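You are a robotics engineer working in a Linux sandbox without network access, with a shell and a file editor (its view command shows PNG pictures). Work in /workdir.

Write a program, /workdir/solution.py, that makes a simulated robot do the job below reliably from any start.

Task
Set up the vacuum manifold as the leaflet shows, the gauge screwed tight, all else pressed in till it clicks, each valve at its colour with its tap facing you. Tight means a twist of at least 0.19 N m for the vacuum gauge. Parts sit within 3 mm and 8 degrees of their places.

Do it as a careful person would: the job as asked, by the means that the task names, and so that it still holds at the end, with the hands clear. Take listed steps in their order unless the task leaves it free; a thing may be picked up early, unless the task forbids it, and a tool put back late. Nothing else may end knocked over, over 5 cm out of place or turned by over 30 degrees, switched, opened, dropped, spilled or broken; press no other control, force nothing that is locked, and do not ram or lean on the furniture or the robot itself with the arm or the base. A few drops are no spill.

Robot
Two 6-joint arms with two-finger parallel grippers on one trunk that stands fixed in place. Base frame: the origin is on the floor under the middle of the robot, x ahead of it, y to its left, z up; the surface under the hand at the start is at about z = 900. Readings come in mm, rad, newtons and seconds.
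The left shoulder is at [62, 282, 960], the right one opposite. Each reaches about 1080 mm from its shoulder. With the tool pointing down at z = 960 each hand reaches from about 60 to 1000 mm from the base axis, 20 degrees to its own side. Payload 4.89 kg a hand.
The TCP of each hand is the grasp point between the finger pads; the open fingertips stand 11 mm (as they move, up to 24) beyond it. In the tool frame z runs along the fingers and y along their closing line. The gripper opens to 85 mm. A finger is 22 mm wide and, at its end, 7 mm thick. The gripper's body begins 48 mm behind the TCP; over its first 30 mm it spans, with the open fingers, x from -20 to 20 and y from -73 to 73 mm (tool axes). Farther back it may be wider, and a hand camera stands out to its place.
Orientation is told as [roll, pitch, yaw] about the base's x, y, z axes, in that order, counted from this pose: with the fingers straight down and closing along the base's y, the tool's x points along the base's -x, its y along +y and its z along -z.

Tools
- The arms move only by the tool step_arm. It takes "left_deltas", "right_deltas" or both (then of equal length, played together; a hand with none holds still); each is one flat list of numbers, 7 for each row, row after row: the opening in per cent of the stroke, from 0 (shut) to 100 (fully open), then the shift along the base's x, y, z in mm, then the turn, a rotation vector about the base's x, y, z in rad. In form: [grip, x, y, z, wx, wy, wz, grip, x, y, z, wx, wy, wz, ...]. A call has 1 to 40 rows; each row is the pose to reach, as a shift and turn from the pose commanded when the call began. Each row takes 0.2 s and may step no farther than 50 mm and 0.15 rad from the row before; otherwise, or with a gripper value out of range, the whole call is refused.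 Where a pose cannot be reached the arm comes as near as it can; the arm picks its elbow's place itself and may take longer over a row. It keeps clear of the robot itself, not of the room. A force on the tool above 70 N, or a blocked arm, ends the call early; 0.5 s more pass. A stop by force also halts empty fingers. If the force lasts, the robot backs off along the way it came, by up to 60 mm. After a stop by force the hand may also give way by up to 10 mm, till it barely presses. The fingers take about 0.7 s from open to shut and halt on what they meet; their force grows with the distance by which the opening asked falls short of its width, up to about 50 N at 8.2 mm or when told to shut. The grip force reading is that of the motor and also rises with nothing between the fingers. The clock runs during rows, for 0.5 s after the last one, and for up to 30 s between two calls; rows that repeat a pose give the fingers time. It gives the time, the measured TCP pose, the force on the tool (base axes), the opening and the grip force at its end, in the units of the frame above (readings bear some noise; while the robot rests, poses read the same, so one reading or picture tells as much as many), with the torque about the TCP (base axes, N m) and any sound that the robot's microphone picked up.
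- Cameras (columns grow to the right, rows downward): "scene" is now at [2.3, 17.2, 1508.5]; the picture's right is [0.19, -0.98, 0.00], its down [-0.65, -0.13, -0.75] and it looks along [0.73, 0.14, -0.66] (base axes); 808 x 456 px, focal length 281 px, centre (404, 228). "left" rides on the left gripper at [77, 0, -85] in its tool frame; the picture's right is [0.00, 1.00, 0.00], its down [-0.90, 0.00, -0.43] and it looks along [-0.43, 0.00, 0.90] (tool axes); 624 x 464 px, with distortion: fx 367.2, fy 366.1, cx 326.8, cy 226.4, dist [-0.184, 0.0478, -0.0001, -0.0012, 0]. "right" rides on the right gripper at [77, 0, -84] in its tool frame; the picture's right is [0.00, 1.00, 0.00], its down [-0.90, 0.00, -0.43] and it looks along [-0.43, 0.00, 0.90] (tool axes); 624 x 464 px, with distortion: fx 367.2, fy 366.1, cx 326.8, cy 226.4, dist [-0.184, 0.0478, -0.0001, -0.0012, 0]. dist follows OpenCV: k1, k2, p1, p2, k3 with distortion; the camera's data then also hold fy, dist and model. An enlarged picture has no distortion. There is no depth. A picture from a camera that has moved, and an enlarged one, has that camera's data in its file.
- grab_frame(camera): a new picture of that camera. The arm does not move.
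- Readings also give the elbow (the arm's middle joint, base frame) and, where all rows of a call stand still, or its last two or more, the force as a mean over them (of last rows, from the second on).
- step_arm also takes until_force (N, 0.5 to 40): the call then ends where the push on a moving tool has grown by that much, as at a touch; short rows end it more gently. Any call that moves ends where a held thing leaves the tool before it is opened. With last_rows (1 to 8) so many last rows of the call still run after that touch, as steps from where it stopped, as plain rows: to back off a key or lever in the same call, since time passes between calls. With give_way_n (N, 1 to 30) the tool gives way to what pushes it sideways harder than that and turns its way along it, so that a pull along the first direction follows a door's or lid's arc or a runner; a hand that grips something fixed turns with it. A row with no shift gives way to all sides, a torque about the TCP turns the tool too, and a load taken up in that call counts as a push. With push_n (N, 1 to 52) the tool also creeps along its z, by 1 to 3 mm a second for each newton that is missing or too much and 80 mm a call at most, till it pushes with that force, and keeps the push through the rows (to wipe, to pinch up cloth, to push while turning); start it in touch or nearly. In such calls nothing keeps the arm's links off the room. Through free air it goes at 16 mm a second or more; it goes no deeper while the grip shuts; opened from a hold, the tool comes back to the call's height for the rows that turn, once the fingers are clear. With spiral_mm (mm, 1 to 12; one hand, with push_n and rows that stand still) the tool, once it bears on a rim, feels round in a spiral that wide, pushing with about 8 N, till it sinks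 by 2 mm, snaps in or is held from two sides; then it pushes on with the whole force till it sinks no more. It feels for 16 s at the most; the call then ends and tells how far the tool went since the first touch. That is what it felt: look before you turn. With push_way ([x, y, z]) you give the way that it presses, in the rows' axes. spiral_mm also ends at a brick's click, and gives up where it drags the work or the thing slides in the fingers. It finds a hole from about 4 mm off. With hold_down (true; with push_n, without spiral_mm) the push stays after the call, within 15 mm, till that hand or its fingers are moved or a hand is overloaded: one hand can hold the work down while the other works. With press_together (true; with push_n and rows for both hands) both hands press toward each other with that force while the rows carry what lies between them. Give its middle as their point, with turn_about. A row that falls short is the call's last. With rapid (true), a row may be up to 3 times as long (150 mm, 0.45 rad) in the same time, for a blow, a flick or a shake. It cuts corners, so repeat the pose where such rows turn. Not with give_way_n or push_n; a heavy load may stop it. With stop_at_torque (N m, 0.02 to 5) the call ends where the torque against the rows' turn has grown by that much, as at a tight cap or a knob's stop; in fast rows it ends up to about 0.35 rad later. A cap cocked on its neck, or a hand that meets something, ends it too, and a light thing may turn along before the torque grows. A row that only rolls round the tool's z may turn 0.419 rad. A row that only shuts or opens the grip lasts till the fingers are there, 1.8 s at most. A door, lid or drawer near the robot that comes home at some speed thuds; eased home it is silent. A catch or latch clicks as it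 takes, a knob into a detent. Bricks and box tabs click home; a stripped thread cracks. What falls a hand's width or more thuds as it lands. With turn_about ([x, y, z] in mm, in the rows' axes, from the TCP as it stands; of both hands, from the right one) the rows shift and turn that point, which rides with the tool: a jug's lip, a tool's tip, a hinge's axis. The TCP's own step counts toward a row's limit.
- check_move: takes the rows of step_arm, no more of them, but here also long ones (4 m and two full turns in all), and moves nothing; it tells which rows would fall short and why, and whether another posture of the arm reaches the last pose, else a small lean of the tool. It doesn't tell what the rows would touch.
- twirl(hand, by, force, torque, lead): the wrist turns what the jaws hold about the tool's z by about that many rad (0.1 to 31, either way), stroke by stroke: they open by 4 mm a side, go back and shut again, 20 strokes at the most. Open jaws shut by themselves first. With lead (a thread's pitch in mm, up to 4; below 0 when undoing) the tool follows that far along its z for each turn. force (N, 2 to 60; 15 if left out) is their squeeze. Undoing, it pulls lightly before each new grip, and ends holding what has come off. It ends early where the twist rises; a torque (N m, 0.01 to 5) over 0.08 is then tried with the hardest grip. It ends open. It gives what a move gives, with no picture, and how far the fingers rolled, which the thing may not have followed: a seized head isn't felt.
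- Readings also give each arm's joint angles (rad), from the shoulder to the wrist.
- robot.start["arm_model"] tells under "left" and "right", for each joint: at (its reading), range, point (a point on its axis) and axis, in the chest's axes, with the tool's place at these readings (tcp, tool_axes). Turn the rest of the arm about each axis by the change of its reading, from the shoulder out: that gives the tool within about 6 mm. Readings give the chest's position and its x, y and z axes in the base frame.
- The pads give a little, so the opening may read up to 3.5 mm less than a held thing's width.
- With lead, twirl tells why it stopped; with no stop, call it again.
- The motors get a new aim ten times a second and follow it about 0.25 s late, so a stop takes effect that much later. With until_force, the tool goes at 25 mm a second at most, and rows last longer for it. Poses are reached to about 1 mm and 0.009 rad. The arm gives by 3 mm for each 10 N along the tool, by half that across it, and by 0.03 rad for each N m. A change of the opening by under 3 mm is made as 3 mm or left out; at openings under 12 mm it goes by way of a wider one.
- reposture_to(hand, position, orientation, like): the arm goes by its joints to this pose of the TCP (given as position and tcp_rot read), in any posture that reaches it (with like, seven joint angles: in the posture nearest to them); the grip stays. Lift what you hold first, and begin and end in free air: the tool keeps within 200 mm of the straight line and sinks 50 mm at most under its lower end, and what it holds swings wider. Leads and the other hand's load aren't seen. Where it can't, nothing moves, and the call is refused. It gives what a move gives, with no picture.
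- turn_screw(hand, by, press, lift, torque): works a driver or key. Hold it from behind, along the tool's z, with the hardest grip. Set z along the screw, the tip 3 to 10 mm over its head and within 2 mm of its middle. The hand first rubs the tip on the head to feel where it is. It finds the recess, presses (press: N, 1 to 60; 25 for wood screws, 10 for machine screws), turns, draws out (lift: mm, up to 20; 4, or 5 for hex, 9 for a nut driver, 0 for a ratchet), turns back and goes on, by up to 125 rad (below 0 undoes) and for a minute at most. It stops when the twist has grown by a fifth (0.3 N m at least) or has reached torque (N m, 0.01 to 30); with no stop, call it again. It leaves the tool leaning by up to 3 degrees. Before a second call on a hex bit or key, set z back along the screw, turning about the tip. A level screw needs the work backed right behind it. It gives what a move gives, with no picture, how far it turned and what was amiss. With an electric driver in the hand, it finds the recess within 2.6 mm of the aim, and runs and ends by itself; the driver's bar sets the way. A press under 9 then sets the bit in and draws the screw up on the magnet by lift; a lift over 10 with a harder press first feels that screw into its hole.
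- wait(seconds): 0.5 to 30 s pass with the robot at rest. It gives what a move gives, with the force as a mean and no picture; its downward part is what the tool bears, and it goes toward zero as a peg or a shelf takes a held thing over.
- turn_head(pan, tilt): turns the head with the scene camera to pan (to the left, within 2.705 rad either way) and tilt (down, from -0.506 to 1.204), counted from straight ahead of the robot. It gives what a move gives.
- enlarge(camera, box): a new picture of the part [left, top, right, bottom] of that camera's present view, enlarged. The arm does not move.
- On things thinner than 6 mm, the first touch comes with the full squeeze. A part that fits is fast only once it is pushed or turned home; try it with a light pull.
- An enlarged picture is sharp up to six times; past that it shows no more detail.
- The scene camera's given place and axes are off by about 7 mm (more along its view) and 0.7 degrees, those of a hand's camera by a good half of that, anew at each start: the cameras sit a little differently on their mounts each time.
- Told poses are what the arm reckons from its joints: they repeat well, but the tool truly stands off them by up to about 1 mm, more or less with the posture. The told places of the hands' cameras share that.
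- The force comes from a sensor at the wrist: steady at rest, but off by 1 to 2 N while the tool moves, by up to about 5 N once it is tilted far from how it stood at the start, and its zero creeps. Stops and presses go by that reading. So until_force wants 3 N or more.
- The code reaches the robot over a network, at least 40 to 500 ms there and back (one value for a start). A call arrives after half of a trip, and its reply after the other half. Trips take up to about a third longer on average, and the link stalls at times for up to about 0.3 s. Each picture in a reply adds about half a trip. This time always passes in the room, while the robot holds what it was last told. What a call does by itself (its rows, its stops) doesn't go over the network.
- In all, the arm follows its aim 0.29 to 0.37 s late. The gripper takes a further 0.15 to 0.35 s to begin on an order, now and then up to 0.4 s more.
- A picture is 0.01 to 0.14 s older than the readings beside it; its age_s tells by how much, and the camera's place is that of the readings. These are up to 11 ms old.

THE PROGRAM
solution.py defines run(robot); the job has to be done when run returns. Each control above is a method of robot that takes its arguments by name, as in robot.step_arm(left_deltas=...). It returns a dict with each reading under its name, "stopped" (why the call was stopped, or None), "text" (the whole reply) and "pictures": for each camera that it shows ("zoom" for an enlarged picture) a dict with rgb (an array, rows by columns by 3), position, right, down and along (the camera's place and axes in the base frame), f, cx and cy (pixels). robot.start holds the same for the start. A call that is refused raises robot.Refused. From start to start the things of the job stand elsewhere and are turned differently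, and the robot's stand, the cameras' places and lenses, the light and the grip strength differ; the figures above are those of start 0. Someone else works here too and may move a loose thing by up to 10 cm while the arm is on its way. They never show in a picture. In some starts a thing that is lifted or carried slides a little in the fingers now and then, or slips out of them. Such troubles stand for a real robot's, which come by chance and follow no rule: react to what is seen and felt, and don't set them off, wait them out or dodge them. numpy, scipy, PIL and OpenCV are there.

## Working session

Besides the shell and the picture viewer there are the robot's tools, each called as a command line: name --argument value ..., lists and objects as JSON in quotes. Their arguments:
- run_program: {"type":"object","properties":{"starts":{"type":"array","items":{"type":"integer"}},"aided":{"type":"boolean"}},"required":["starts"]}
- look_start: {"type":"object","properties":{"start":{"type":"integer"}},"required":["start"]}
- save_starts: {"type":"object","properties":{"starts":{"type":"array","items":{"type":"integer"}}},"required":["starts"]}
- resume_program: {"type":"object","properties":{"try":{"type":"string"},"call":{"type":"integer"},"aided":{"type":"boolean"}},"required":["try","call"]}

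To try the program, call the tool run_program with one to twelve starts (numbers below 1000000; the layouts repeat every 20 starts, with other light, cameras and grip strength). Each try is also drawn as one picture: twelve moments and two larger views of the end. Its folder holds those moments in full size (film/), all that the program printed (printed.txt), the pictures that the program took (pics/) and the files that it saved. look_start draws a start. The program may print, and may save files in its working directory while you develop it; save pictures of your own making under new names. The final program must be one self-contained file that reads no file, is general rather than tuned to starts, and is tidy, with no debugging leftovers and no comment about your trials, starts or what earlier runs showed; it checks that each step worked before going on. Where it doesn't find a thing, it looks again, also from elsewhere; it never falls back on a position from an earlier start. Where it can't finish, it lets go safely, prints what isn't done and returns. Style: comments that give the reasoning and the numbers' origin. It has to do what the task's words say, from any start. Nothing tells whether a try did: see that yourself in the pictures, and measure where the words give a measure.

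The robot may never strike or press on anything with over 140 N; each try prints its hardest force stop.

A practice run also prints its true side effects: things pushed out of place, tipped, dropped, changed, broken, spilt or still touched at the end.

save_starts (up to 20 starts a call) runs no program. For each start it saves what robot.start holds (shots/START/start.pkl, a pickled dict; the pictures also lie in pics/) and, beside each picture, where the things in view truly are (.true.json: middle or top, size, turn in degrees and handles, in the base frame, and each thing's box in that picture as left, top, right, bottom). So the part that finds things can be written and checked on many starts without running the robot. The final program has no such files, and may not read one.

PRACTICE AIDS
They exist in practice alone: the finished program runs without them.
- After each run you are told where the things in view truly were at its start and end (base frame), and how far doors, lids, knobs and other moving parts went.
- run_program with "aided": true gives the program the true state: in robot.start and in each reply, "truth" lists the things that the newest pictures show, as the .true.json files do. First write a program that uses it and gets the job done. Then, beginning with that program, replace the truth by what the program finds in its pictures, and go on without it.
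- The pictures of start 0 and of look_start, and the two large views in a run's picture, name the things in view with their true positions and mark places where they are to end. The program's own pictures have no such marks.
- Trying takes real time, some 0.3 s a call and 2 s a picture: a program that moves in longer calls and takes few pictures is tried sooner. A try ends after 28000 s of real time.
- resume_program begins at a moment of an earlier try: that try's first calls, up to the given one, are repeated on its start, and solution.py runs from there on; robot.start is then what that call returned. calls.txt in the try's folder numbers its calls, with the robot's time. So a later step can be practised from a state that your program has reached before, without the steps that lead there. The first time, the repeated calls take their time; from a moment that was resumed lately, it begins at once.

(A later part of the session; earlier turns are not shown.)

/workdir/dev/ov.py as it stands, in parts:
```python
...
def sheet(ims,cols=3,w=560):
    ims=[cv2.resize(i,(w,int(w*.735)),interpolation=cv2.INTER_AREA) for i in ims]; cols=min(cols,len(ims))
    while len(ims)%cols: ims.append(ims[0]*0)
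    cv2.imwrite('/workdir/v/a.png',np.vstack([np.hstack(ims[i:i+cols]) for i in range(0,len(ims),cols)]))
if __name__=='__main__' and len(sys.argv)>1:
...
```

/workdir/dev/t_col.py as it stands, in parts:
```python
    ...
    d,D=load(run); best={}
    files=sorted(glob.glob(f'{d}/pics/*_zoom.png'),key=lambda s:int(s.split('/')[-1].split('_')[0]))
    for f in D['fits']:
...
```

run_program --starts '[92,94,95,96,97,98,99,101,102,103,104,105]'

```text
start 92: the program ran to its end; ended at 1046 s after 565 calls; force stops 0; side effects: none; picture: runs/044_start92/film.png
truly, at the start (base frame, mm): vacuum gauge middle [757.0, -298.0, 950.0], turned -90.0 degrees; luer stopper middle [866.0, 23.0, 911.0], turned 68.0 degrees; luer stopper middle [644.0, 365.0, 911.0], turned 13.0 degrees; red luer valve middle [879.0, 334.0, 912.0], turned -93.0 degrees; yellow luer valve middle [731.0, 467.0, 916.0], turned -93.0 degrees; green luer valve middle [876.0, 453.0, 912.0], turned 131.0 degrees; blue luer valve middle [717.0, 360.0, 931.0], turned -90.0 degrees; binding column middle [722.0, -190.0, 942.0], turned -90.0 degrees; binding column middle [722.0, -240.0, 942.0], turned -90.0 degrees; binding column middle [792.0, -190.0, 942.0], turned -90.0 degrees; binding column middle [792.0, -240.0, 942.0], turned -90.0 degrees; valve holder middle [757.0, 360.0, 912.0], turned -90.0 degrees
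truly, at the end (base frame, mm): vacuum gauge middle [711.0, -54.0, 977.0], turned -90.0 degrees; luer stopper middle [711.0, -5.0, 969.0], turned -76.0 degrees; luer stopper middle [711.0, 115.0, 969.0], turned -105.0 degrees; red luer valve middle [707.0, 195.0, 975.0], turned -89.0 degrees; yellow luer valve middle [707.0, 155.0, 976.0], turned -90.0 degrees; green luer valve middle [707.0, 75.0, 976.0], turned -90.0 degrees; blue luer valve middle [707.0, 35.0, 975.0], turned -91.0 degrees; binding column middle [711.0, 195.0, 1022.0], turned -75.0 degrees; binding column middle [712.0, 35.0, 1022.0], turned -91.0 degrees; binding column middle [711.0, 75.0, 1022.0], turned -90.0 degrees; binding column middle [711.0, 155.0, 1022.0], turned -30.0 degrees
truly, parts that move: rear unit fourth drawer slides from 0 (shut) to 300 (open) mm: 0 at the start, 0 to 0 on the way, 0 at the end; film box flap turns from 0 (shut) to 120 (open) degrees: 16 at the start, 16 to 16 on the way, 16 at the end
With the valve in port 2: the fingers didn't shut on the yellow valve as they should.

start 94: the program ran to its end; ended at 1086 s after 605 calls; force stops 0; side effects: none; picture: runs/044_start94/film.png
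truly, at the start (base frame, mm): vacuum gauge middle [757.0, -298.0, 950.0], turned -90.0 degrees; luer stopper middle [837.0, 273.0, 911.0], turned -151.0 degrees; luer stopper middle [679.0, 434.0, 911.0], turned -5.0 degrees; red luer valve middle [885.0, 362.0, 912.0], turned -127.0 degrees; yellow luer valve middle [715.0, 467.0, 916.0], turned -104.0 degrees; green luer valve middle [870.0, 461.0, 912.0], turned 86.0 degrees; blue luer valve middle [717.0, 360.0, 931.0], turned -90.0 degrees; binding column middle [722.0, -190.0, 942.0], turned -90.0 degrees; binding column middle [722.0, -240.0, 942.0], turned -90.0 degrees; binding column middle [792.0, -190.0, 942.0], turned -90.0 degrees; binding column middle [792.0, -240.0, 942.0], turned -90.0 degrees; vacuum manifold middle [707.0, 58.0, 934.0], turned -90.0 degrees; valve holder middle [757.0, 360.0, 912.0], turned -90.0 degrees
truly, at the end (base frame, mm): vacuum gauge middle [710.0, -54.0, 977.0], turned -90.0 degrees; luer stopper middle [711.0, -5.0, 969.0], turned -72.0 degrees; luer stopper middle [711.0, 115.0, 969.0], turned -158.0 degrees; red luer valve middle [707.0, 195.0, 975.0], turned -90.0 degrees; yellow luer valve middle [707.0, 155.0, 975.0], turned -88.0 degrees; green luer valve middle [707.0, 75.0, 976.0], turned -88.0 degrees; blue luer valve middle [706.0, 35.0, 975.0], turned -90.0 degrees; binding column middle [711.0, 155.0, 1022.0], turned -61.0 degrees; binding column middle [711.0, 35.0, 1022.0], turned -90.0 degrees; binding column middle [711.0, 75.0, 1022.0], turned -90.0 degrees; binding column middle [711.0, 195.0, 1022.0], turned -92.0 degrees
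truly, parts that move: rear unit fourth drawer slides from 0 (shut) to 300 (open) mm: 0 at the start, 0 to 0 on the way, 0 at the end; film box flap turns from 0 (shut) to 120 (open) degrees: 16 at the start, 16 to 16 on the way, 16 at the end
With the stopper in port 3: the fingers didn't shut on the stopper as they should.
With the stopper in port 3: the stopper isn't where it was.

start 95: the program ran to its end; ended at 1290 s after 691 calls; force stops 0; side effects: none; picture: runs/044_start95/film.png
truly, at the start (base frame, mm): vacuum gauge middle [807.0, -248.0, 950.0], turned -90.0 degrees; luer stopper middle [902.0, 378.0, 911.0], turned 97.0 degrees; luer stopper middle [839.0, 148.0, 911.0], turned -30.0 degrees; red luer valve middle [903.0, 426.0, 912.0], turned -108.0 degrees; yellow luer valve middle [706.0, 461.0, 912.0], turned -146.0 degrees; green luer valve middle [891.0, 475.0, 912.0], turned -155.0 degrees; blue luer valve middle [730.0, 383.0, 912.0], turned -80.0 degrees; binding column middle [772.0, -140.0, 942.0], turned -90.0 degrees; binding column middle [772.0, -190.0, 942.0], turned -90.0 degrees; binding column middle [842.0, -140.0, 942.0], turned -90.0 degrees; binding column middle [842.0, -190.0, 942.0], turned -90.0 degrees
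truly, at the end (base frame, mm): vacuum gauge middle [761.0, -4.0, 977.0], turned -94.0 degrees; luer stopper middle [761.0, 165.0, 969.0], turned -76.0 degrees; luer stopper middle [761.0, 45.0, 969.0], turned 2.0 degrees; red luer valve middle [757.0, 245.0, 975.0], turned -88.0 degrees; yellow luer valve middle [757.0, 205.0, 975.0], turned -90.0 degrees; green luer valve middle [757.0, 125.0, 975.0], turned -87.0 degrees; blue luer valve middle [757.0, 85.0, 975.0], turned -90.0 degrees; binding column middle [761.0, 245.0, 1022.0], turned -77.0 degrees; binding column middle [761.0, 85.0, 1022.0], turned -91.0 degrees; binding column middle [761.0, 125.0, 1022.0], turned -90.0 degrees; binding column middle [761.0, 205.0, 1022.0], turned -60.0 degrees
truly, parts that move: rear unit fourth drawer slides from 0 (shut) to 300 (open) mm: 0 at the start, 0 to 0 on the way, 0 at the end; film box flap turns from 0 (shut) to 120 (open) degrees: 16 at the start, 16 to 16 on the way, 16 at the end
With the stopper in port 3: the fingers didn't shut on the stopper as they should.
With the stopper in port 3: the stopper isn't where it was.

start 96: the program ran to its end; ended at 1028 s after 549 calls; force stops 0; side effects: none; picture: runs/044_start96/film.png
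truly, at the start (base frame, mm): vacuum gauge middle [707.0, -298.0, 950.0], turned -90.0 degrees; luer stopper middle [708.0, 277.0, 911.0], turned -149.0 degrees; luer stopper middle [633.0, 300.0, 911.0], turned -102.0 degrees; red luer valve middle [776.0, 297.0, 916.0], turned 47.0 degrees; yellow luer valve middle [694.0, 452.0, 912.0], turned -102.0 degrees; green luer valve middle [788.0, 419.0, 912.0], turned 98.0 degrees; blue luer valve middle [620.0, 368.0, 912.0], turned -106.0 degrees; binding column middle [672.0, -190.0, 942.0], turned -90.0 degrees; binding column middle [672.0, -240.0, 942.0], turned -90.0 degrees; binding column middle [742.0, -190.0, 942.0], turned -90.0 degrees; binding column middle [742.0, -240.0, 942.0], turned -90.0 degrees; vacuum manifold middle [657.0, 58.0, 934.0], turned -90.0 degrees; valve holder middle [707.0, 360.0, 912.0], turned -90.0 degrees; manifold tray middle [707.0, 60.0, 906.0], turned -90.0 degrees; column holder middle [707.0, -240.0, 921.0], turned -90.0 degrees
truly, at the end (base frame, mm): vacuum gauge middle [661.0, -55.0, 977.0], turned -91.0 degrees; luer stopper middle [661.0, -6.0, 969.0], turned -83.0 degrees; luer stopper middle [662.0, 114.0, 969.0], turned -88.0 degrees; red luer valve middle [659.0, 194.0, 975.0], turned -90.0 degrees; yellow luer valve middle [658.0, 154.0, 975.0], turned -91.0 degrees; green luer valve middle [658.0, 74.0, 976.0], turned -90.0 degrees; blue luer valve middle [657.0, 34.0, 976.0], turned -88.0 degrees; binding column middle [663.0, 194.0, 1022.0], turned -91.0 degrees; binding column middle [662.0, 34.0, 1022.0], turned -91.0 degrees; binding column middle [662.0, 74.0, 1022.0], turned -91.0 degrees; binding column middle [663.0, 154.0, 1022.0], turned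 -61.0 degrees; leaflet middle [648.0, 764.0, 1033.0], turned -77.0 degrees; valve holder middle [707.0, 360.0, 912.0], turned -90.0 degrees
truly, parts that move: rear unit fourth drawer slides from 0 (shut) to 300 (open) mm: 0 at the start, 0 to 0 on the way, 0 at the end; film box flap turns from 0 (shut) to 120 (open) degrees: 16 at the start, 16 to 16 on the way, 16 at the end

start 97: the program ran to its end; ended at 1284 s after 631 calls; force stops 0; side effects: none; picture: runs/044_start97/film.png
truly, at the start (base frame, mm): vacuum gauge middle [657.0, -298.0, 950.0], turned -90.0 degrees; luer stopper middle [790.0, 158.0, 911.0], turned 146.0 degrees; luer stopper middle [714.0, 232.0, 911.0], turned 133.0 degrees; red luer valve middle [766.0, 305.0, 912.0], turned -80.0 degrees; yellow luer valve middle [653.0, 456.0, 912.0], turned 147.0 degrees; green luer valve middle [750.0, 456.0, 912.0], turned -159.0 degrees; blue luer valve middle [580.0, 349.0, 912.0], turned -77.0 degrees; binding column middle [622.0, -190.0, 942.0], turned -90.0 degrees; binding column middle [622.0, -240.0, 942.0], turned -90.0 degrees; binding column middle [692.0, -190.0, 942.0], turned -90.0 degrees; binding column middle [692.0, -240.0, 942.0], turned -90.0 degrees; column holder middle [657.0, -240.0, 921.0], turned -90.0 degrees; valve holder middle [657.0, 360.0, 912.0], turned -90.0 degrees; vacuum manifold middle [607.0, 58.0, 934.0], turned -90.0 degrees; manifold tray middle [657.0, 60.0, 906.0], turned -90.0 degrees
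truly, at the end (base frame, mm): vacuum gauge middle [612.0, -54.0, 977.0], turned -90.0 degrees; luer stopper middle [612.0, -5.0, 969.0], turned -87.0 degrees; luer stopper middle [612.0, 115.0, 969.0], turned -15.0 degrees; red luer valve middle [607.0, 194.0, 976.0], turned -88.0 degrees; yellow luer valve middle [607.0, 154.0, 976.0], turned -86.0 degrees; green luer valve middle [607.0, 75.0, 975.0], turned -95.0 degrees; blue luer valve middle [607.0, 34.0, 976.0], turned -87.0 degrees; binding column middle [612.0, 195.0, 1022.0], turned -91.0 degrees; binding column middle [612.0, 35.0, 1022.0], turned -91.0 degrees; binding column middle [612.0, 75.0, 1022.0], turned -91.0 degrees; binding column middle [612.0, 155.0, 1022.0], turned -61.0 degrees; valve holder middle [658.0, 360.0, 912.0], turned -90.0 degrees; leaflet middle [634.0, 730.0, 1033.0], turned -74.0 degrees
truly, parts that move: rear unit fourth drawer slides from 0 (shut) to 300 (open) mm: 0 at the start, 0 to 0 on the way, 0 at the end
With the valve in port 4: the green valve doesn't sit as it should in the left hand.
With the valve in port 4: it doesn't sit as it should.

start 98: the program ran to its end; ended at 1049 s after 563 calls; force stops 0; side effects: none; picture: runs/044_start98/film.png
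truly, at the start (base frame, mm): vacuum gauge middle [757.0, -298.0, 950.0], turned -90.0 degrees; luer stopper middle [837.0, 188.0, 911.0], turned 25.0 degrees; luer stopper middle [673.0, 333.0, 911.0], turned -135.0 degrees; red luer valve middle [798.0, 263.0, 912.0], turned 167.0 degrees; yellow luer valve middle [651.0, 396.0, 912.0], turned 54.0 degrees; green luer valve middle [829.0, 399.0, 912.0], turned -165.0 degrees; blue luer valve middle [658.0, 301.0, 912.0], turned 103.0 degrees; binding column middle [722.0, -190.0, 942.0], turned -90.0 degrees; binding column middle [722.0, -240.0, 942.0], turned -90.0 degrees; binding column middle [792.0, -190.0, 942.0], turned -90.0 degrees; binding column middle [792.0, -240.0, 942.0], turned -90.0 degrees; vacuum manifold middle [707.0, 58.0, 934.0], turned -90.0 degrees; valve holder middle [757.0, 360.0, 912.0], turned -90.0 degrees
truly, at the end (base frame, mm): vacuum gauge middle [710.0, -54.0, 977.0], turned -90.0 degrees; luer stopper middle [710.0, -5.0, 969.0], turned -50.0 degrees; luer stopper middle [711.0, 115.0, 969.0], turned -118.0 degrees; red luer valve middle [707.0, 195.0, 975.0], turned -89.0 degrees; yellow luer valve middle [707.0, 155.0, 975.0], turned -89.0 degrees; green luer valve middle [706.0, 75.0, 975.0], turned -87.0 degrees; blue luer valve middle [706.0, 35.0, 975.0], turned -89.0 degrees; binding column middle [711.0, 195.0, 1022.0], turned -93.0 degrees; binding column middle [710.0, 75.0, 1022.0], turned -91.0 degrees; binding column middle [710.0, 35.0, 1022.0], turned -90.0 degrees; binding column middle [711.0, 155.0, 1022.0], turned -62.0 degrees
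truly, parts that move: rear unit fourth drawer slides from 0 (shut) to 300 (open) mm: 0 at the start, 0 to 0 on the way, 0 at the end

start 99: the program ran to its end; ended at 1078 s after 547 calls; force stops 0; side effects: none; picture: runs/044_start99/film.png
truly, at the start (base frame, mm): vacuum gauge middle [707.0, -298.0, 950.0], turned -90.0 degrees; luer stopper middle [582.0, 121.0, 911.0], turned -49.0 degrees; red luer valve middle [785.0, 392.0, 912.0], turned -70.0 degrees; yellow luer valve middle [692.0, 470.0, 918.0], turned -113.0 degrees; green luer valve middle [745.0, 477.0, 918.0], turned -59.0 degrees; blue luer valve middle [619.0, 441.0, 912.0], turned 120.0 degrees; binding column middle [672.0, -190.0, 942.0], turned -90.0 degrees; binding column middle [672.0, -240.0, 942.0], turned -90.0 degrees; binding column middle [742.0, -190.0, 942.0], turned -90.0 degrees; binding column middle [742.0, -240.0, 942.0], turned -90.0 degrees; column holder middle [707.0, -240.0, 921.0], turned -90.0 degrees; valve holder middle [707.0, 360.0, 912.0], turned -90.0 degrees; vacuum manifold middle [657.0, 58.0, 934.0], turned -90.0 degrees; manifold tray middle [707.0, 60.0, 906.0], turned -90.0 degrees
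truly, at the end (base frame, mm): vacuum gauge middle [660.0, -54.0, 977.0], turned -90.0 degrees; luer stopper middle [661.0, 115.0, 969.0], turned -76.0 degrees; luer stopper middle [660.0, -5.0, 969.0], turned 164.0 degrees; red luer valve middle [657.0, 195.0, 975.0], turned -89.0 degrees; yellow luer valve middle [656.0, 155.0, 976.0], turned -90.0 degrees; green luer valve middle [656.0, 75.0, 975.0], turned -88.0 degrees; blue luer valve middle [656.0, 35.0, 975.0], turned -89.0 degrees; binding column middle [661.0, 195.0, 1022.0], turned -89.0 degrees; binding column middle [660.0, 35.0, 1022.0], turned -90.0 degrees; binding column middle [661.0, 155.0, 1022.0], turned -120.0 degrees; binding column middle [660.0, 75.0, 1022.0], turned -90.0 degrees; valve holder middle [707.0, 360.0, 912.0], turned -90.0 degrees
truly, parts that move: rear unit fourth drawer slides from 0 (shut) to 300 (open) mm: 0 at the start, 0 to 0 on the way, 0 at the end; film box flap turns from 0 (shut) to 120 (open) degrees: 16 at the start, 16 to 16 on the way, 16 at the end

start 101: the program ran to its end; ended at 833 s after 458 calls; force stops 0; side effects: none; picture: runs/044_start101/film.png
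truly, at the start (base frame, mm): vacuum gauge middle [757.0, -298.0, 950.0], turned -90.0 degrees; luer stopper middle [664.0, 447.0, 911.0], turned 16.0 degrees; luer stopper middle [789.0, 50.0, 911.0], turned -91.0 degrees; red luer valve middle [787.0, 360.0, 931.0], turned -90.0 degrees; yellow luer valve middle [644.0, 382.0, 912.0], turned 16.0 degrees; green luer valve middle [787.0, 415.0, 931.0], turned -90.0 degrees; blue luer valve middle [642.0, 287.0, 912.0], turned 41.0 degrees; binding column middle [722.0, -190.0, 942.0], turned -90.0 degrees; binding column middle [722.0, -240.0, 942.0], turned -90.0 degrees; binding column middle [792.0, -190.0, 942.0], turned -90.0 degrees; binding column middle [792.0, -240.0, 942.0], turned -90.0 degrees; column holder middle [757.0, -240.0, 921.0], turned -90.0 degrees
truly, at the end (base frame, mm): vacuum gauge middle [712.0, -55.0, 977.0], turned -90.0 degrees; luer stopper middle [712.0, -6.0, 969.0], turned -104.0 degrees; luer stopper middle [712.0, 114.0, 969.0], turned -74.0 degrees; red luer valve middle [707.0, 195.0, 976.0], turned -91.0 degrees; yellow luer valve middle [707.0, 154.0, 976.0], turned -88.0 degrees; green luer valve middle [707.0, 74.0, 976.0], turned -90.0 degrees; blue luer valve middle [707.0, 34.0, 975.0], turned -91.0 degrees; binding column middle [712.0, 195.0, 1022.0], turned -90.0 degrees; binding column middle [712.0, 35.0, 1022.0], turned -91.0 degrees; binding column middle [712.0, 74.0, 1022.0], turned -91.0 degrees; binding column middle [712.0, 155.0, 1022.0], turned -60.0 degrees
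truly, parts that move: rear unit fourth drawer slides from 0 (shut) to 300 (open) mm: 0 at the start, 0 to 0 on the way, 0 at the end; film box flap turns from 0 (shut) to 120 (open) degrees: 16 at the start, 16 to 16 on the way, 16 at the end

start 102: the program ran to its end; ended at 1067 s after 556 calls; force stops 0; side effects: none; picture: runs/044_start102/film.png
truly, at the start (base frame, mm): vacuum gauge middle [807.0, -248.0, 950.0], turned -90.0 degrees; luer stopper middle [897.0, 372.0, 911.0], turned 74.0 degrees; red luer valve middle [819.0, 316.0, 912.0], turned -135.0 degrees; yellow luer valve middle [679.0, 452.0, 912.0], turned -21.0 degrees; green luer valve middle [814.0, 505.0, 912.0], turned -112.0 degrees; blue luer valve middle [728.0, 367.0, 912.0], turned 83.0 degrees; binding column middle [772.0, -140.0, 942.0], turned -90.0 degrees; binding column middle [772.0, -190.0, 942.0], turned -90.0 degrees; binding column middle [842.0, -140.0, 942.0], turned -90.0 degrees; binding column middle [842.0, -190.0, 942.0], turned -90.0 degrees; column holder middle [807.0, -190.0, 921.0], turned -90.0 degrees; vacuum manifold middle [757.0, 108.0, 934.0], turned -90.0 degrees
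truly, at the end (base frame, mm): vacuum gauge middle [761.0, -5.0, 977.0], turned -90.0 degrees; luer stopper middle [761.0, 44.0, 969.0], turned -86.0 degrees; luer stopper middle [762.0, 164.0, 969.0], turned -106.0 degrees; red luer valve middle [758.0, 244.0, 975.0], turned -90.0 degrees; yellow luer valve middle [758.0, 204.0, 975.0], turned -87.0 degrees; green luer valve middle [757.0, 124.0, 975.0], turned -89.0 degrees; blue luer valve middle [757.0, 84.0, 975.0], turned -89.0 degrees; binding column middle [763.0, 244.0, 1022.0], turned -79.0 degrees; binding column middle [761.0, 85.0, 1022.0], turned -91.0 degrees; binding column middle [762.0, 124.0, 1022.0], turned -91.0 degrees; binding column middle [762.0, 204.0, 1022.0], turned -47.0 degrees
truly, parts that move: rear unit fourth drawer slides from 0 (shut) to 300 (open) mm: 0 at the start, 0 to 0 on the way, 0 at the end; film box flap turns from 0 (shut) to 120 (open) degrees: 16 at the start, 16 to 16 on the way, 16 at the end

start 103: the program ran to its end; ended at 1113 s after 509 calls; force stops 0; side effects: none; picture: runs/044_start103/film.png
truly, at the start (base frame, mm): vacuum gauge middle [757.0, -198.0, 950.0], turned -90.0 degrees; luer stopper middle [877.0, 452.0, 911.0], turned -121.0 degrees; luer stopper middle [823.0, 442.0, 911.0], turned -8.0 degrees; red luer valve middle [851.0, 358.0, 912.0], turned -59.0 degrees; yellow luer valve middle [718.0, 515.0, 931.0], turned -90.0 degrees; green luer valve middle [842.0, 518.0, 912.0], turned 132.0 degrees; blue luer valve middle [690.0, 452.0, 917.0], turned -144.0 degrees; binding column middle [722.0, -90.0, 942.0], turned -90.0 degrees; binding column middle [722.0, -140.0, 942.0], turned -90.0 degrees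; binding column middle [792.0, -90.0, 942.0], turned -90.0 degrees; binding column middle [792.0, -140.0, 942.0], turned -90.0 degrees; vacuum manifold middle [707.0, 158.0, 934.0], turned -90.0 degrees; manifold tray middle [757.0, 160.0, 906.0], turned -90.0 degrees; column holder middle [757.0, -140.0, 921.0], turned -90.0 degrees; valve holder middle [757.0, 460.0, 912.0], turned -90.0 degrees
truly, at the end (base frame, mm): vacuum gauge middle [710.0, 46.0, 977.0], turned -90.0 degrees; luer stopper middle [711.0, 215.0, 969.0], turned -106.0 degrees; luer stopper middle [711.0, 95.0, 969.0], turned -92.0 degrees; red luer valve middle [707.0, 295.0, 975.0], turned -90.0 degrees; yellow luer valve middle [707.0, 255.0, 975.0], turned -90.0 degrees; green luer valve middle [707.0, 175.0, 976.0], turned -89.0 degrees; blue luer valve middle [706.0, 135.0, 975.0], turned -89.0 degrees; binding column middle [712.0, 295.0, 1022.0], turned -44.0 degrees; binding column middle [711.0, 135.0, 1022.0], turned -91.0 degrees; binding column middle [711.0, 175.0, 1022.0], turned -91.0 degrees; binding column middle [711.0, 255.0, 1022.0], turned -47.0 degrees
truly, parts that move: rear unit fourth drawer slides from 0 (shut) to 300 (open) mm: 0 at the start, 0 to 0 on the way, 0 at the end; film box flap turns from 0 (shut) to 120 (open) degrees: 16 at the start, 16 to 16 on the way, 16 at the end

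start 104: the program ran to its end; ended at 953 s after 519 calls; force stops 0; side effects: none; picture: runs/044_start104/film.png
truly, at the start (base frame, mm): vacuum gauge middle [707.0, -298.0, 950.0], turned -90.0 degrees; luer stopper middle [827.0, 0.0, 911.0], turned -125.0 degrees; luer stopper middle [836.0, 359.0, 911.0], turned 136.0 degrees; red luer valve middle [826.0, 293.0, 912.0], turned 1.0 degrees; yellow luer valve middle [681.0, 454.0, 912.0], turned 91.0 degrees; green luer valve middle [812.0, 465.0, 916.0], turned -65.0 degrees; blue luer valve middle [667.0, 360.0, 931.0], turned -90.0 degrees; binding column middle [672.0, -190.0, 942.0], turned -90.0 degrees; binding column middle [672.0, -240.0, 942.0], turned -90.0 degrees; binding column middle [742.0, -190.0, 942.0], turned -90.0 degrees; binding column middle [742.0, -240.0, 942.0], turned -90.0 degrees; column holder middle [707.0, -240.0, 921.0], turned -90.0 degrees; vacuum manifold middle [657.0, 58.0, 934.0], turned -90.0 degrees; manifold tray middle [707.0, 60.0, 906.0], turned -90.0 degrees; valve holder middle [707.0, 360.0, 912.0], turned -90.0 degrees
truly, at the end (base frame, mm): vacuum gauge middle [661.0, -54.0, 977.0], turned -90.0 degrees; luer stopper middle [661.0, 115.0, 969.0], turned -108.0 degrees; luer stopper middle [661.0, -5.0, 969.0], turned -50.0 degrees; red luer valve middle [657.0, 195.0, 975.0], turned -90.0 degrees; yellow luer valve middle [657.0, 155.0, 975.0], turned -89.0 degrees; green luer valve middle [657.0, 75.0, 976.0], turned -89.0 degrees; blue luer valve middle [657.0, 35.0, 975.0], turned -88.0 degrees; binding column middle [661.0, 195.0, 1022.0], turned -75.0 degrees; binding column middle [661.0, 35.0, 1022.0], turned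 -89.0 degrees; binding column middle [661.0, 75.0, 1022.0], turned -90.0 degrees; binding column middle [661.0, 155.0, 1022.0], turned -120.0 degrees; valve holder middle [707.0, 360.0, 912.0], turned -90.0 degrees
truly, parts that move: rear unit fourth drawer slides from 0 (shut) to 300 (open) mm: 0 at the start, 0 to 0 on the way, 0 at the end; film box flap turns from 0 (shut) to 120 (open) degrees: 16 at the start, 16 to 16 on the way, 16 at the end

start 105: the program ran to its end; ended at 984 s after 487 calls; force stops 0; side effects: none; picture: runs/044_start105/film.png
truly, at the start (base frame, mm): vacuum gauge middle [707.0, -248.0, 950.0], turned -90.0 degrees; luer stopper middle [770.0, 35.0, 911.0], turned -121.0 degrees; luer stopper middle [743.0, 134.0, 911.0], turned -3.0 degrees; red luer valve middle [737.0, 410.0, 931.0], turned -90.0 degrees; yellow luer valve middle [627.0, 486.0, 912.0], turned 5.0 degrees; green luer valve middle [742.0, 513.0, 916.0], turned -138.0 degrees; blue luer valve middle [607.0, 431.0, 912.0], turned 154.0 degrees; binding column middle [672.0, -140.0, 942.0], turned -90.0 degrees; binding column middle [672.0, -190.0, 942.0], turned -90.0 degrees; binding column middle [742.0, -140.0, 942.0], turned -90.0 degrees; binding column middle [742.0, -190.0, 942.0], turned -90.0 degrees; vacuum manifold middle [657.0, 108.0, 934.0], turned -90.0 degrees; valve holder middle [707.0, 410.0, 912.0], turned -90.0 degrees; column holder middle [707.0, -190.0, 921.0], turned -90.0 degrees; manifold tray middle [707.0, 110.0, 906.0], turned -90.0 degrees
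truly, at the end (base frame, mm): vacuum gauge middle [663.0, -5.0, 977.0], turned -90.0 degrees; luer stopper middle [662.0, 164.0, 969.0], turned -111.0 degrees; luer stopper middle [662.0, 44.0, 969.0], turned -104.0 degrees; red luer valve middle [657.0, 244.0, 975.0], turned -89.0 degrees; yellow luer valve middle [657.0, 204.0, 976.0], turned -89.0 degrees; green luer valve middle [658.0, 124.0, 976.0], turned -90.0 degrees; blue luer valve middle [658.0, 84.0, 975.0], turned -90.0 degrees; binding column middle [661.0, 244.0, 1022.0], turned -90.0 degrees; binding column middle [662.0, 84.0, 1022.0], turned -90.0 degrees; binding column middle [662.0, 124.0, 1022.0], turned -90.0 degrees; binding column middle [662.0, 204.0, 1022.0], turned -60.0 degrees; valve holder middle [707.0, 410.0, 912.0], turned -90.0 degrees
truly, parts that move: rear unit fourth drawer slides from 0 (shut) to 300 (open) mm: 0 at the start, 0 to 0 on the way, 0 at the end; film box flap turns from 0 (shut) to 120 (open) degrees: 16 at the start, 16 to 16 on the way, 16 at the end
```

```bash
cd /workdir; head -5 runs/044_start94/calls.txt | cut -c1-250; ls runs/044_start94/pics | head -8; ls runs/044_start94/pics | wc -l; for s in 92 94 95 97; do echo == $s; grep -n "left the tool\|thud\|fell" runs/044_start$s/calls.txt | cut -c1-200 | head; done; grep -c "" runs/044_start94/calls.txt
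```

```text
1 0.4 s check_move
2 2.3 s step_arm
3 4.3 s step_arm
4 4.4 s enlarge
5 6.1 s step_arm
000_left.json
000_left.png
000_right.json
000_right.png
000_scene.json
000_scene.png
004_zoom.json
004_zoom.png
274
== 92
== 94
== 95
== 97
605
```

View /workdir/runs/044_start97/film.png

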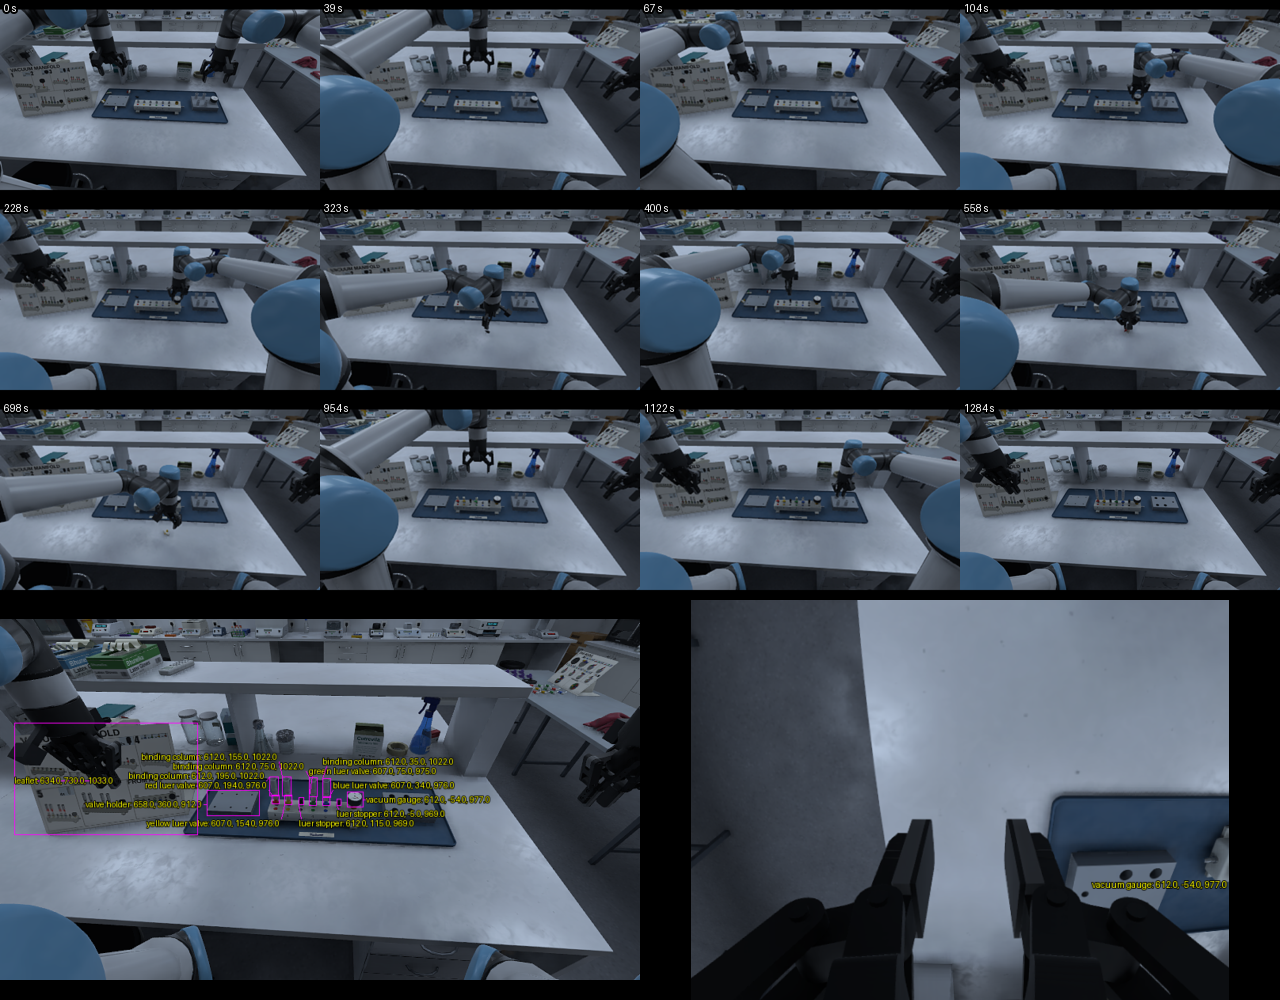

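```bash
cd /workdir && cat > dev/strip.py <<'EOF'
# python3 dev/strip.py RUNDIR t0 t1 : zoom pictures between two robot times -> v/a.png
import sys,glob,cv2,numpy as np
d='/workdir/runs/'+sys.argv[1]; t0,t1=map(float,sys.argv[2:4]); W=int(sys.argv[4]) if len(sys.argv)>4 else 250
calls=[l.split() for l in open(d+'/calls.txt') if l[0].isdigit()]
E=[(int(c[0]),float(c[1])) for c in calls if c[3]=='enlarge']
F=sorted(glob.glob(d+'/pics/*_zoom.png'),key=lambda s:int(s.split('/')[-1].split('_')[0]))
ims=[]
for (n,t),f in zip(E,F):
    if t0<=t<=t1:
        im=cv2.resize(cv2.imread(f),(W,int(W*.74)),interpolation=cv2.INTER_AREA); im=(255*(im/255)**.75).astype(np.uint8)
        cv2.putText(im,f'{n} {t:.0f}s',(3,15),0,.5,(0,255,255),1); ims.append(im)
print(len(E),len(F),len(ims)); C=1500//W
while len(ims)%C: ims.append(ims[0]*0)
cv2.imwrite('/workdir/v/a.png',np.vstack([np.hstack(ims[i:i+C]) for i in range(0,len(ims),C)]))
EOF
grep twirl runs/044_start94/calls.txt runs/044_start95/calls.txt | tail -8; python3 dev/strip.py 044_start94 205 345
```

```text
runs/044_start94/calls.txt:68 128.4 s twirl
runs/044_start94/calls.txt:69 160.7 s twirl
runs/044_start94/calls.txt:70 200.9 s twirl
runs/044_start95/calls.txt:64 130.8 s twirl
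runs/044_start95/calls.txt:65 164.2 s twirl
runs/044_start95/calls.txt:66 205.8 s twirl
134 134 17
```

View /workdir/v/a.png

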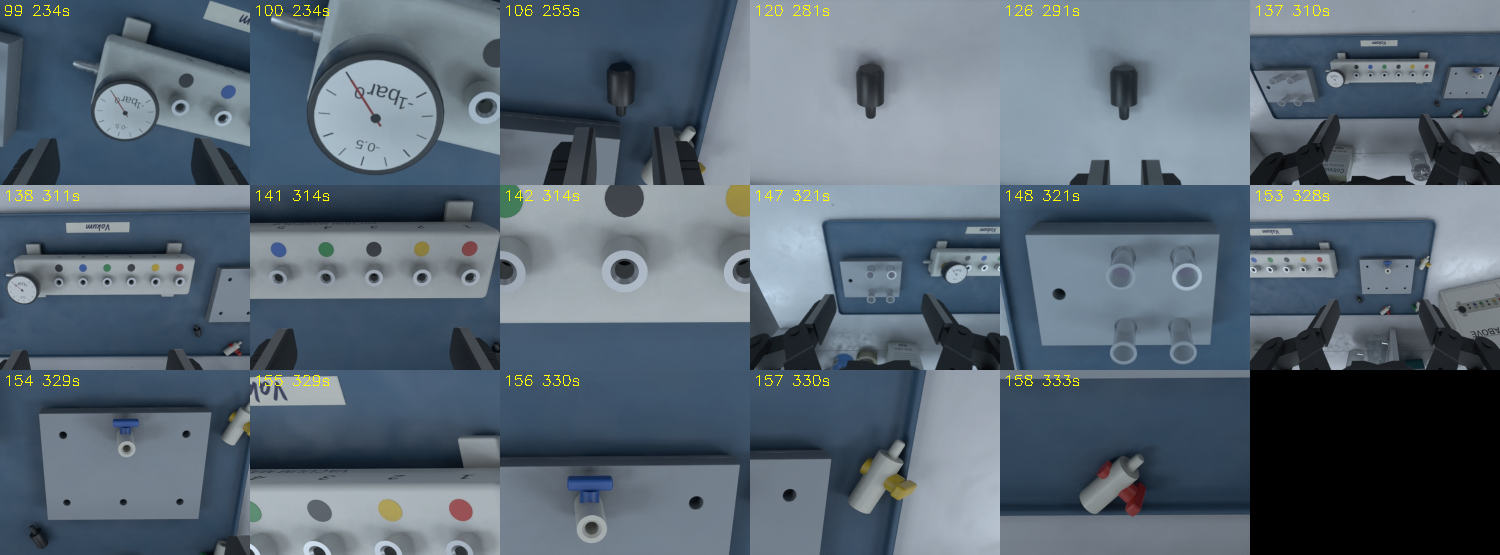

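```bash
cd /workdir && sed -n '120,137p' runs/044_start94/calls.txt | tr '\n' ';'; python3 dev/strip.py 044_start94 334 440; cp v/a.png v/b.png; python3 dev/strip.py 044_start95 240 470
```

```text
120 280.9 s enlarge;121 281.2 s check_move;122 285.3 s step_arm;123 285.4 s check_move;124 289.3 s step_arm;125 291.2 s step_arm;126 291.3 s enlarge;127 292.9 s step_arm;128 295.1 s step_arm;129 297.4 s step_arm;130 298.9 s step_arm;131 300.4 s step_arm;132 302.2 s step_arm;133 302.4 s check_move;134 306.5 s step_arm;135 306.6 s check_move;136 310.3 s step_arm;137 310.4 s enlarge;134 134 26
163 163 62
```

View /workdir/v/b.png

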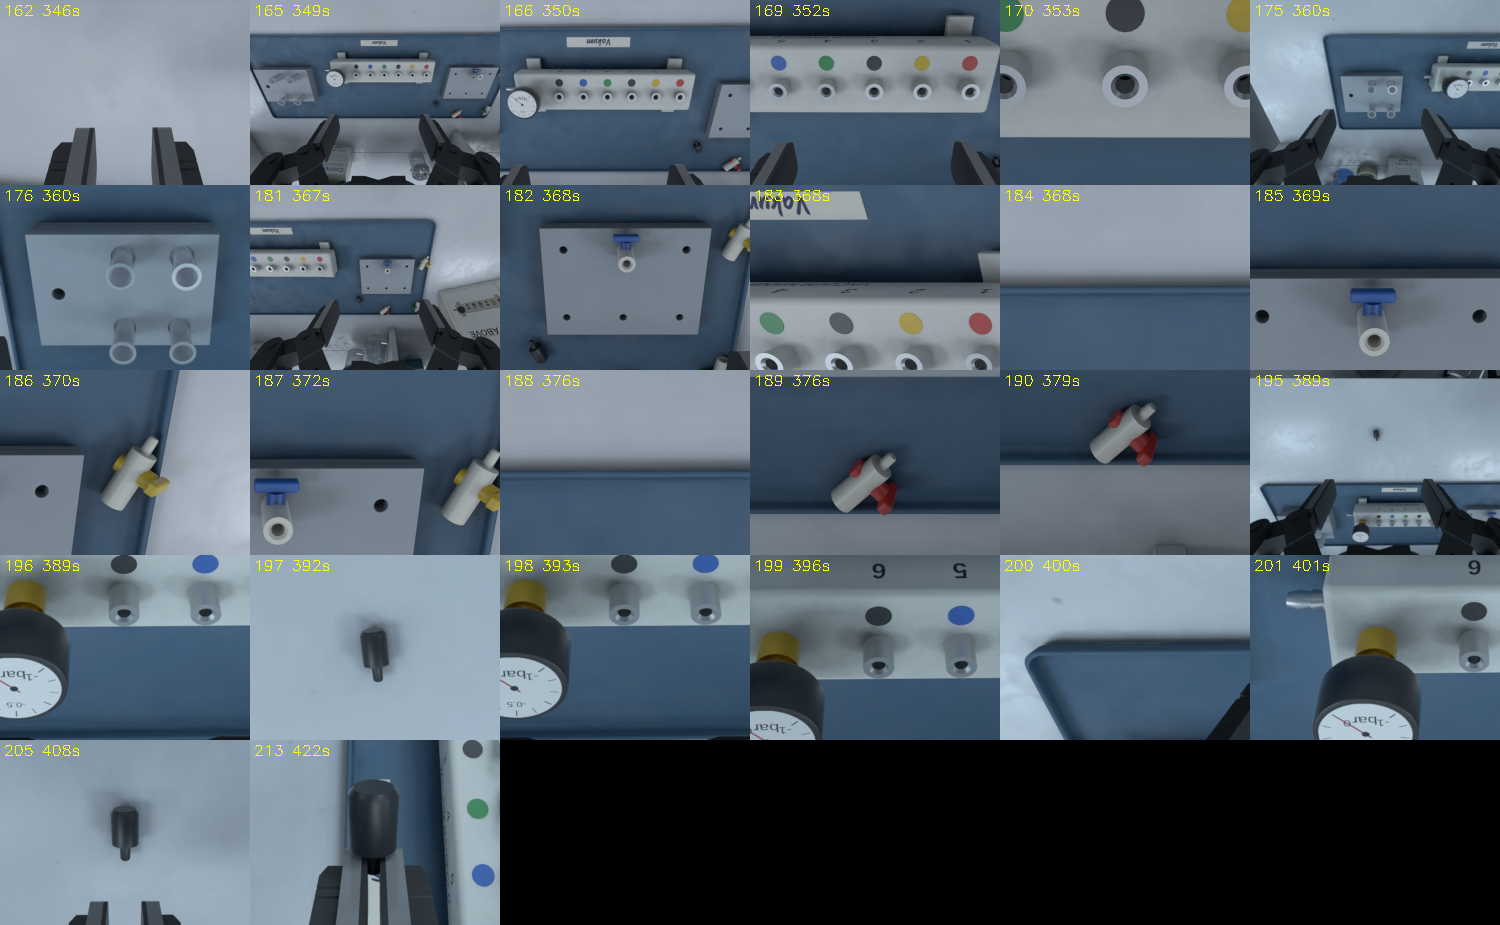

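View /workdir/v/a.png

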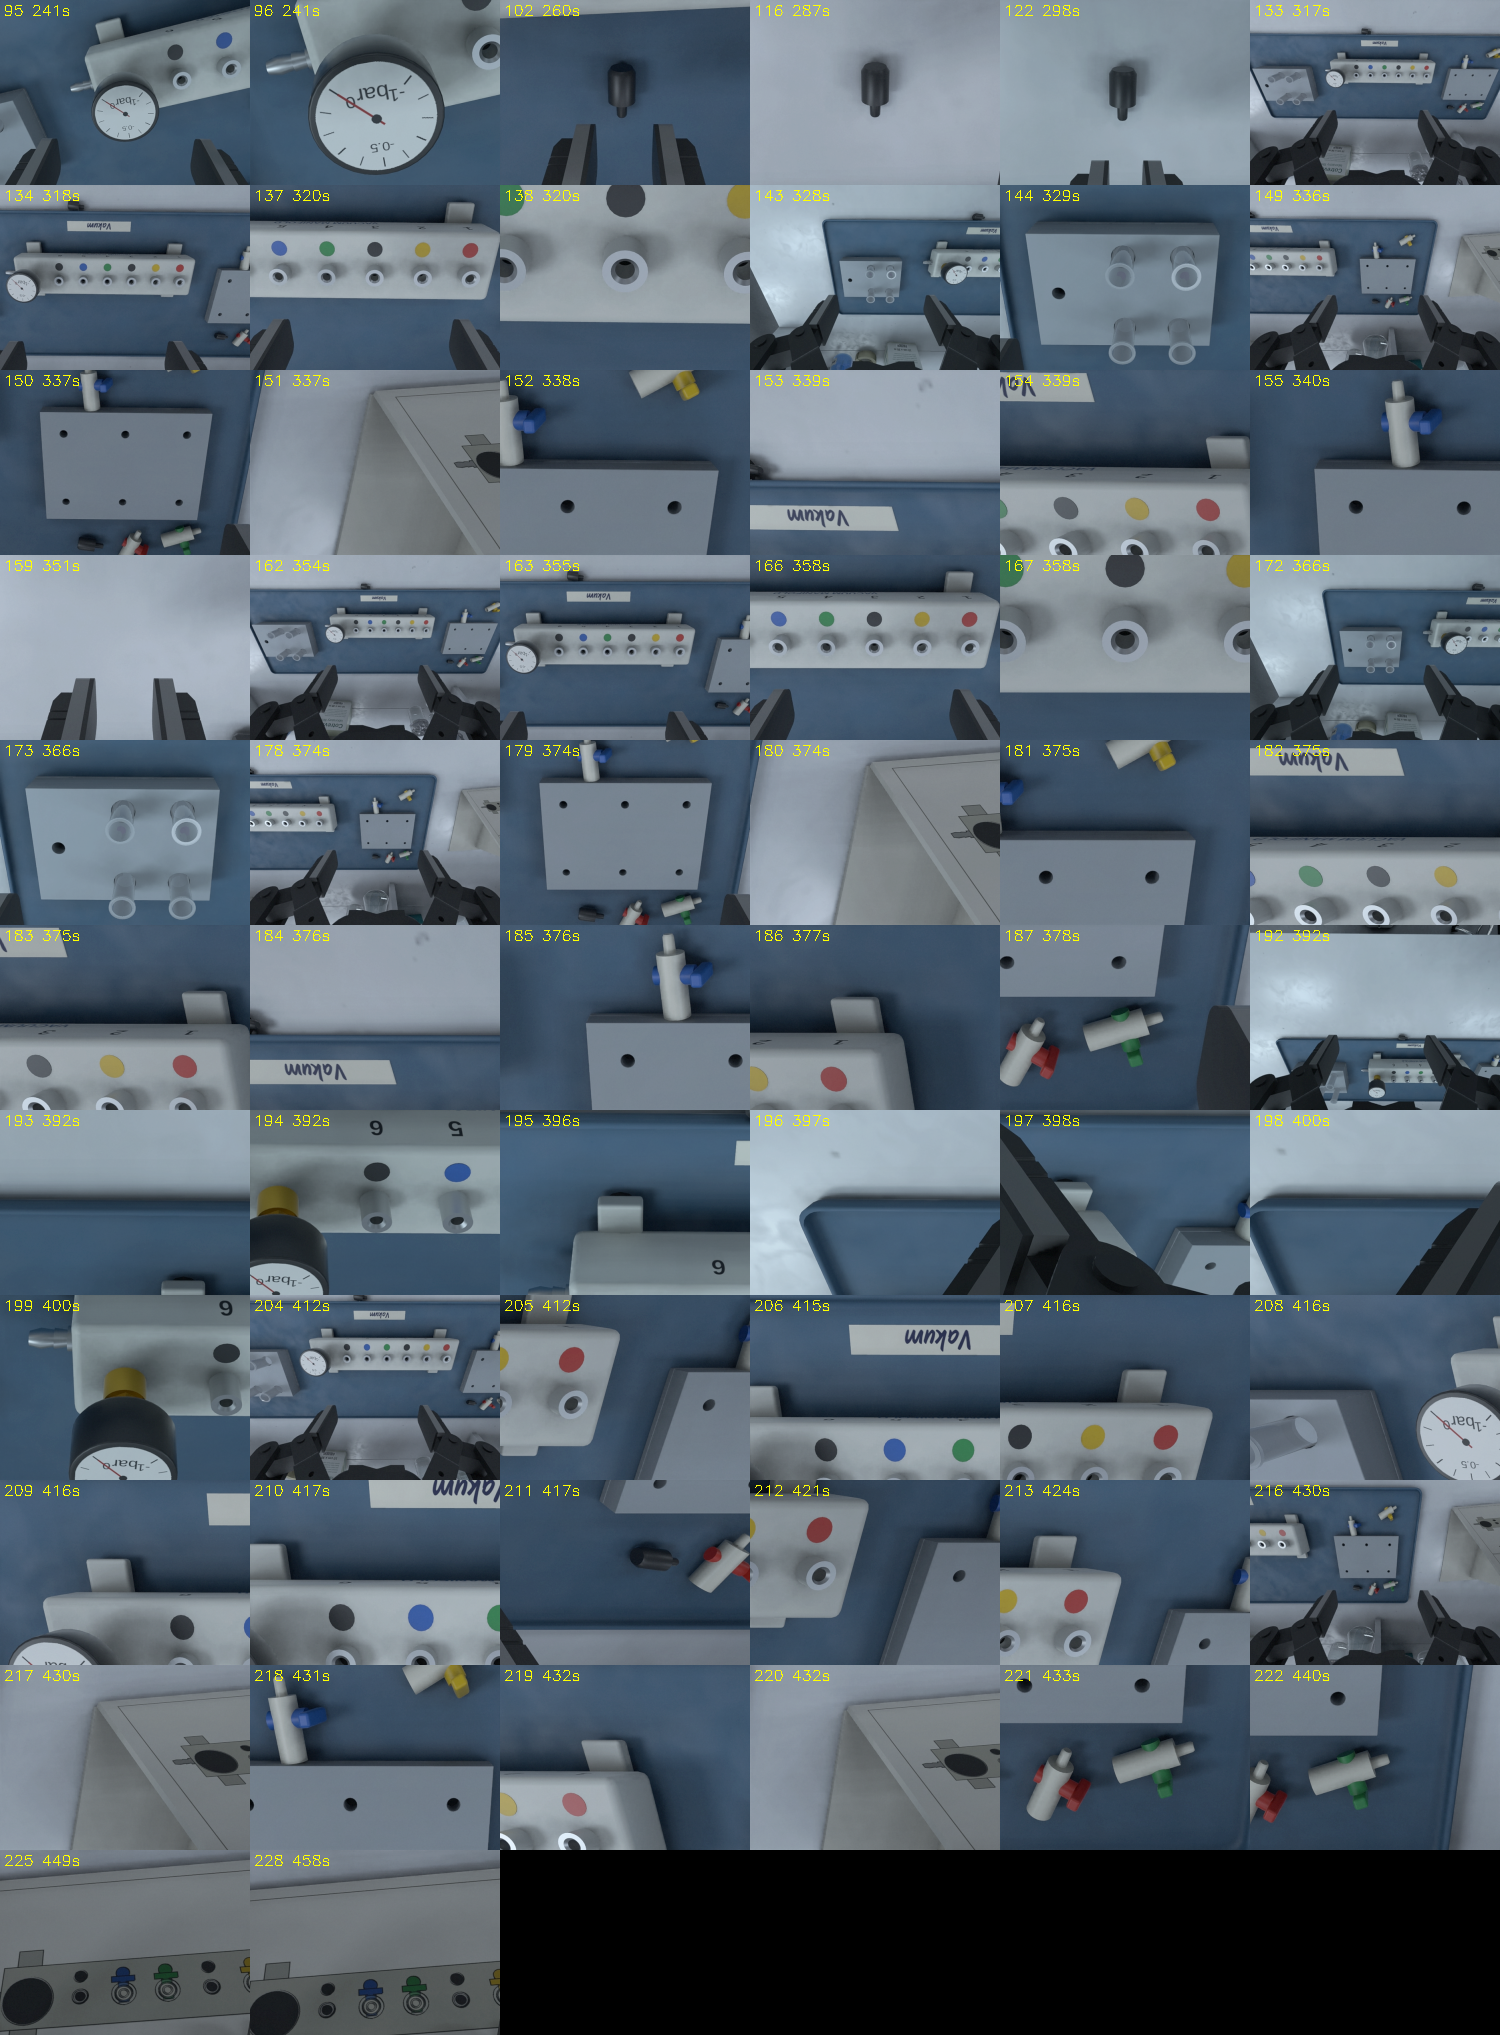

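```bash
cd /workdir && python3 dev/strip.py 044_start97 770 1010 214
```

```text
131 131 31
```

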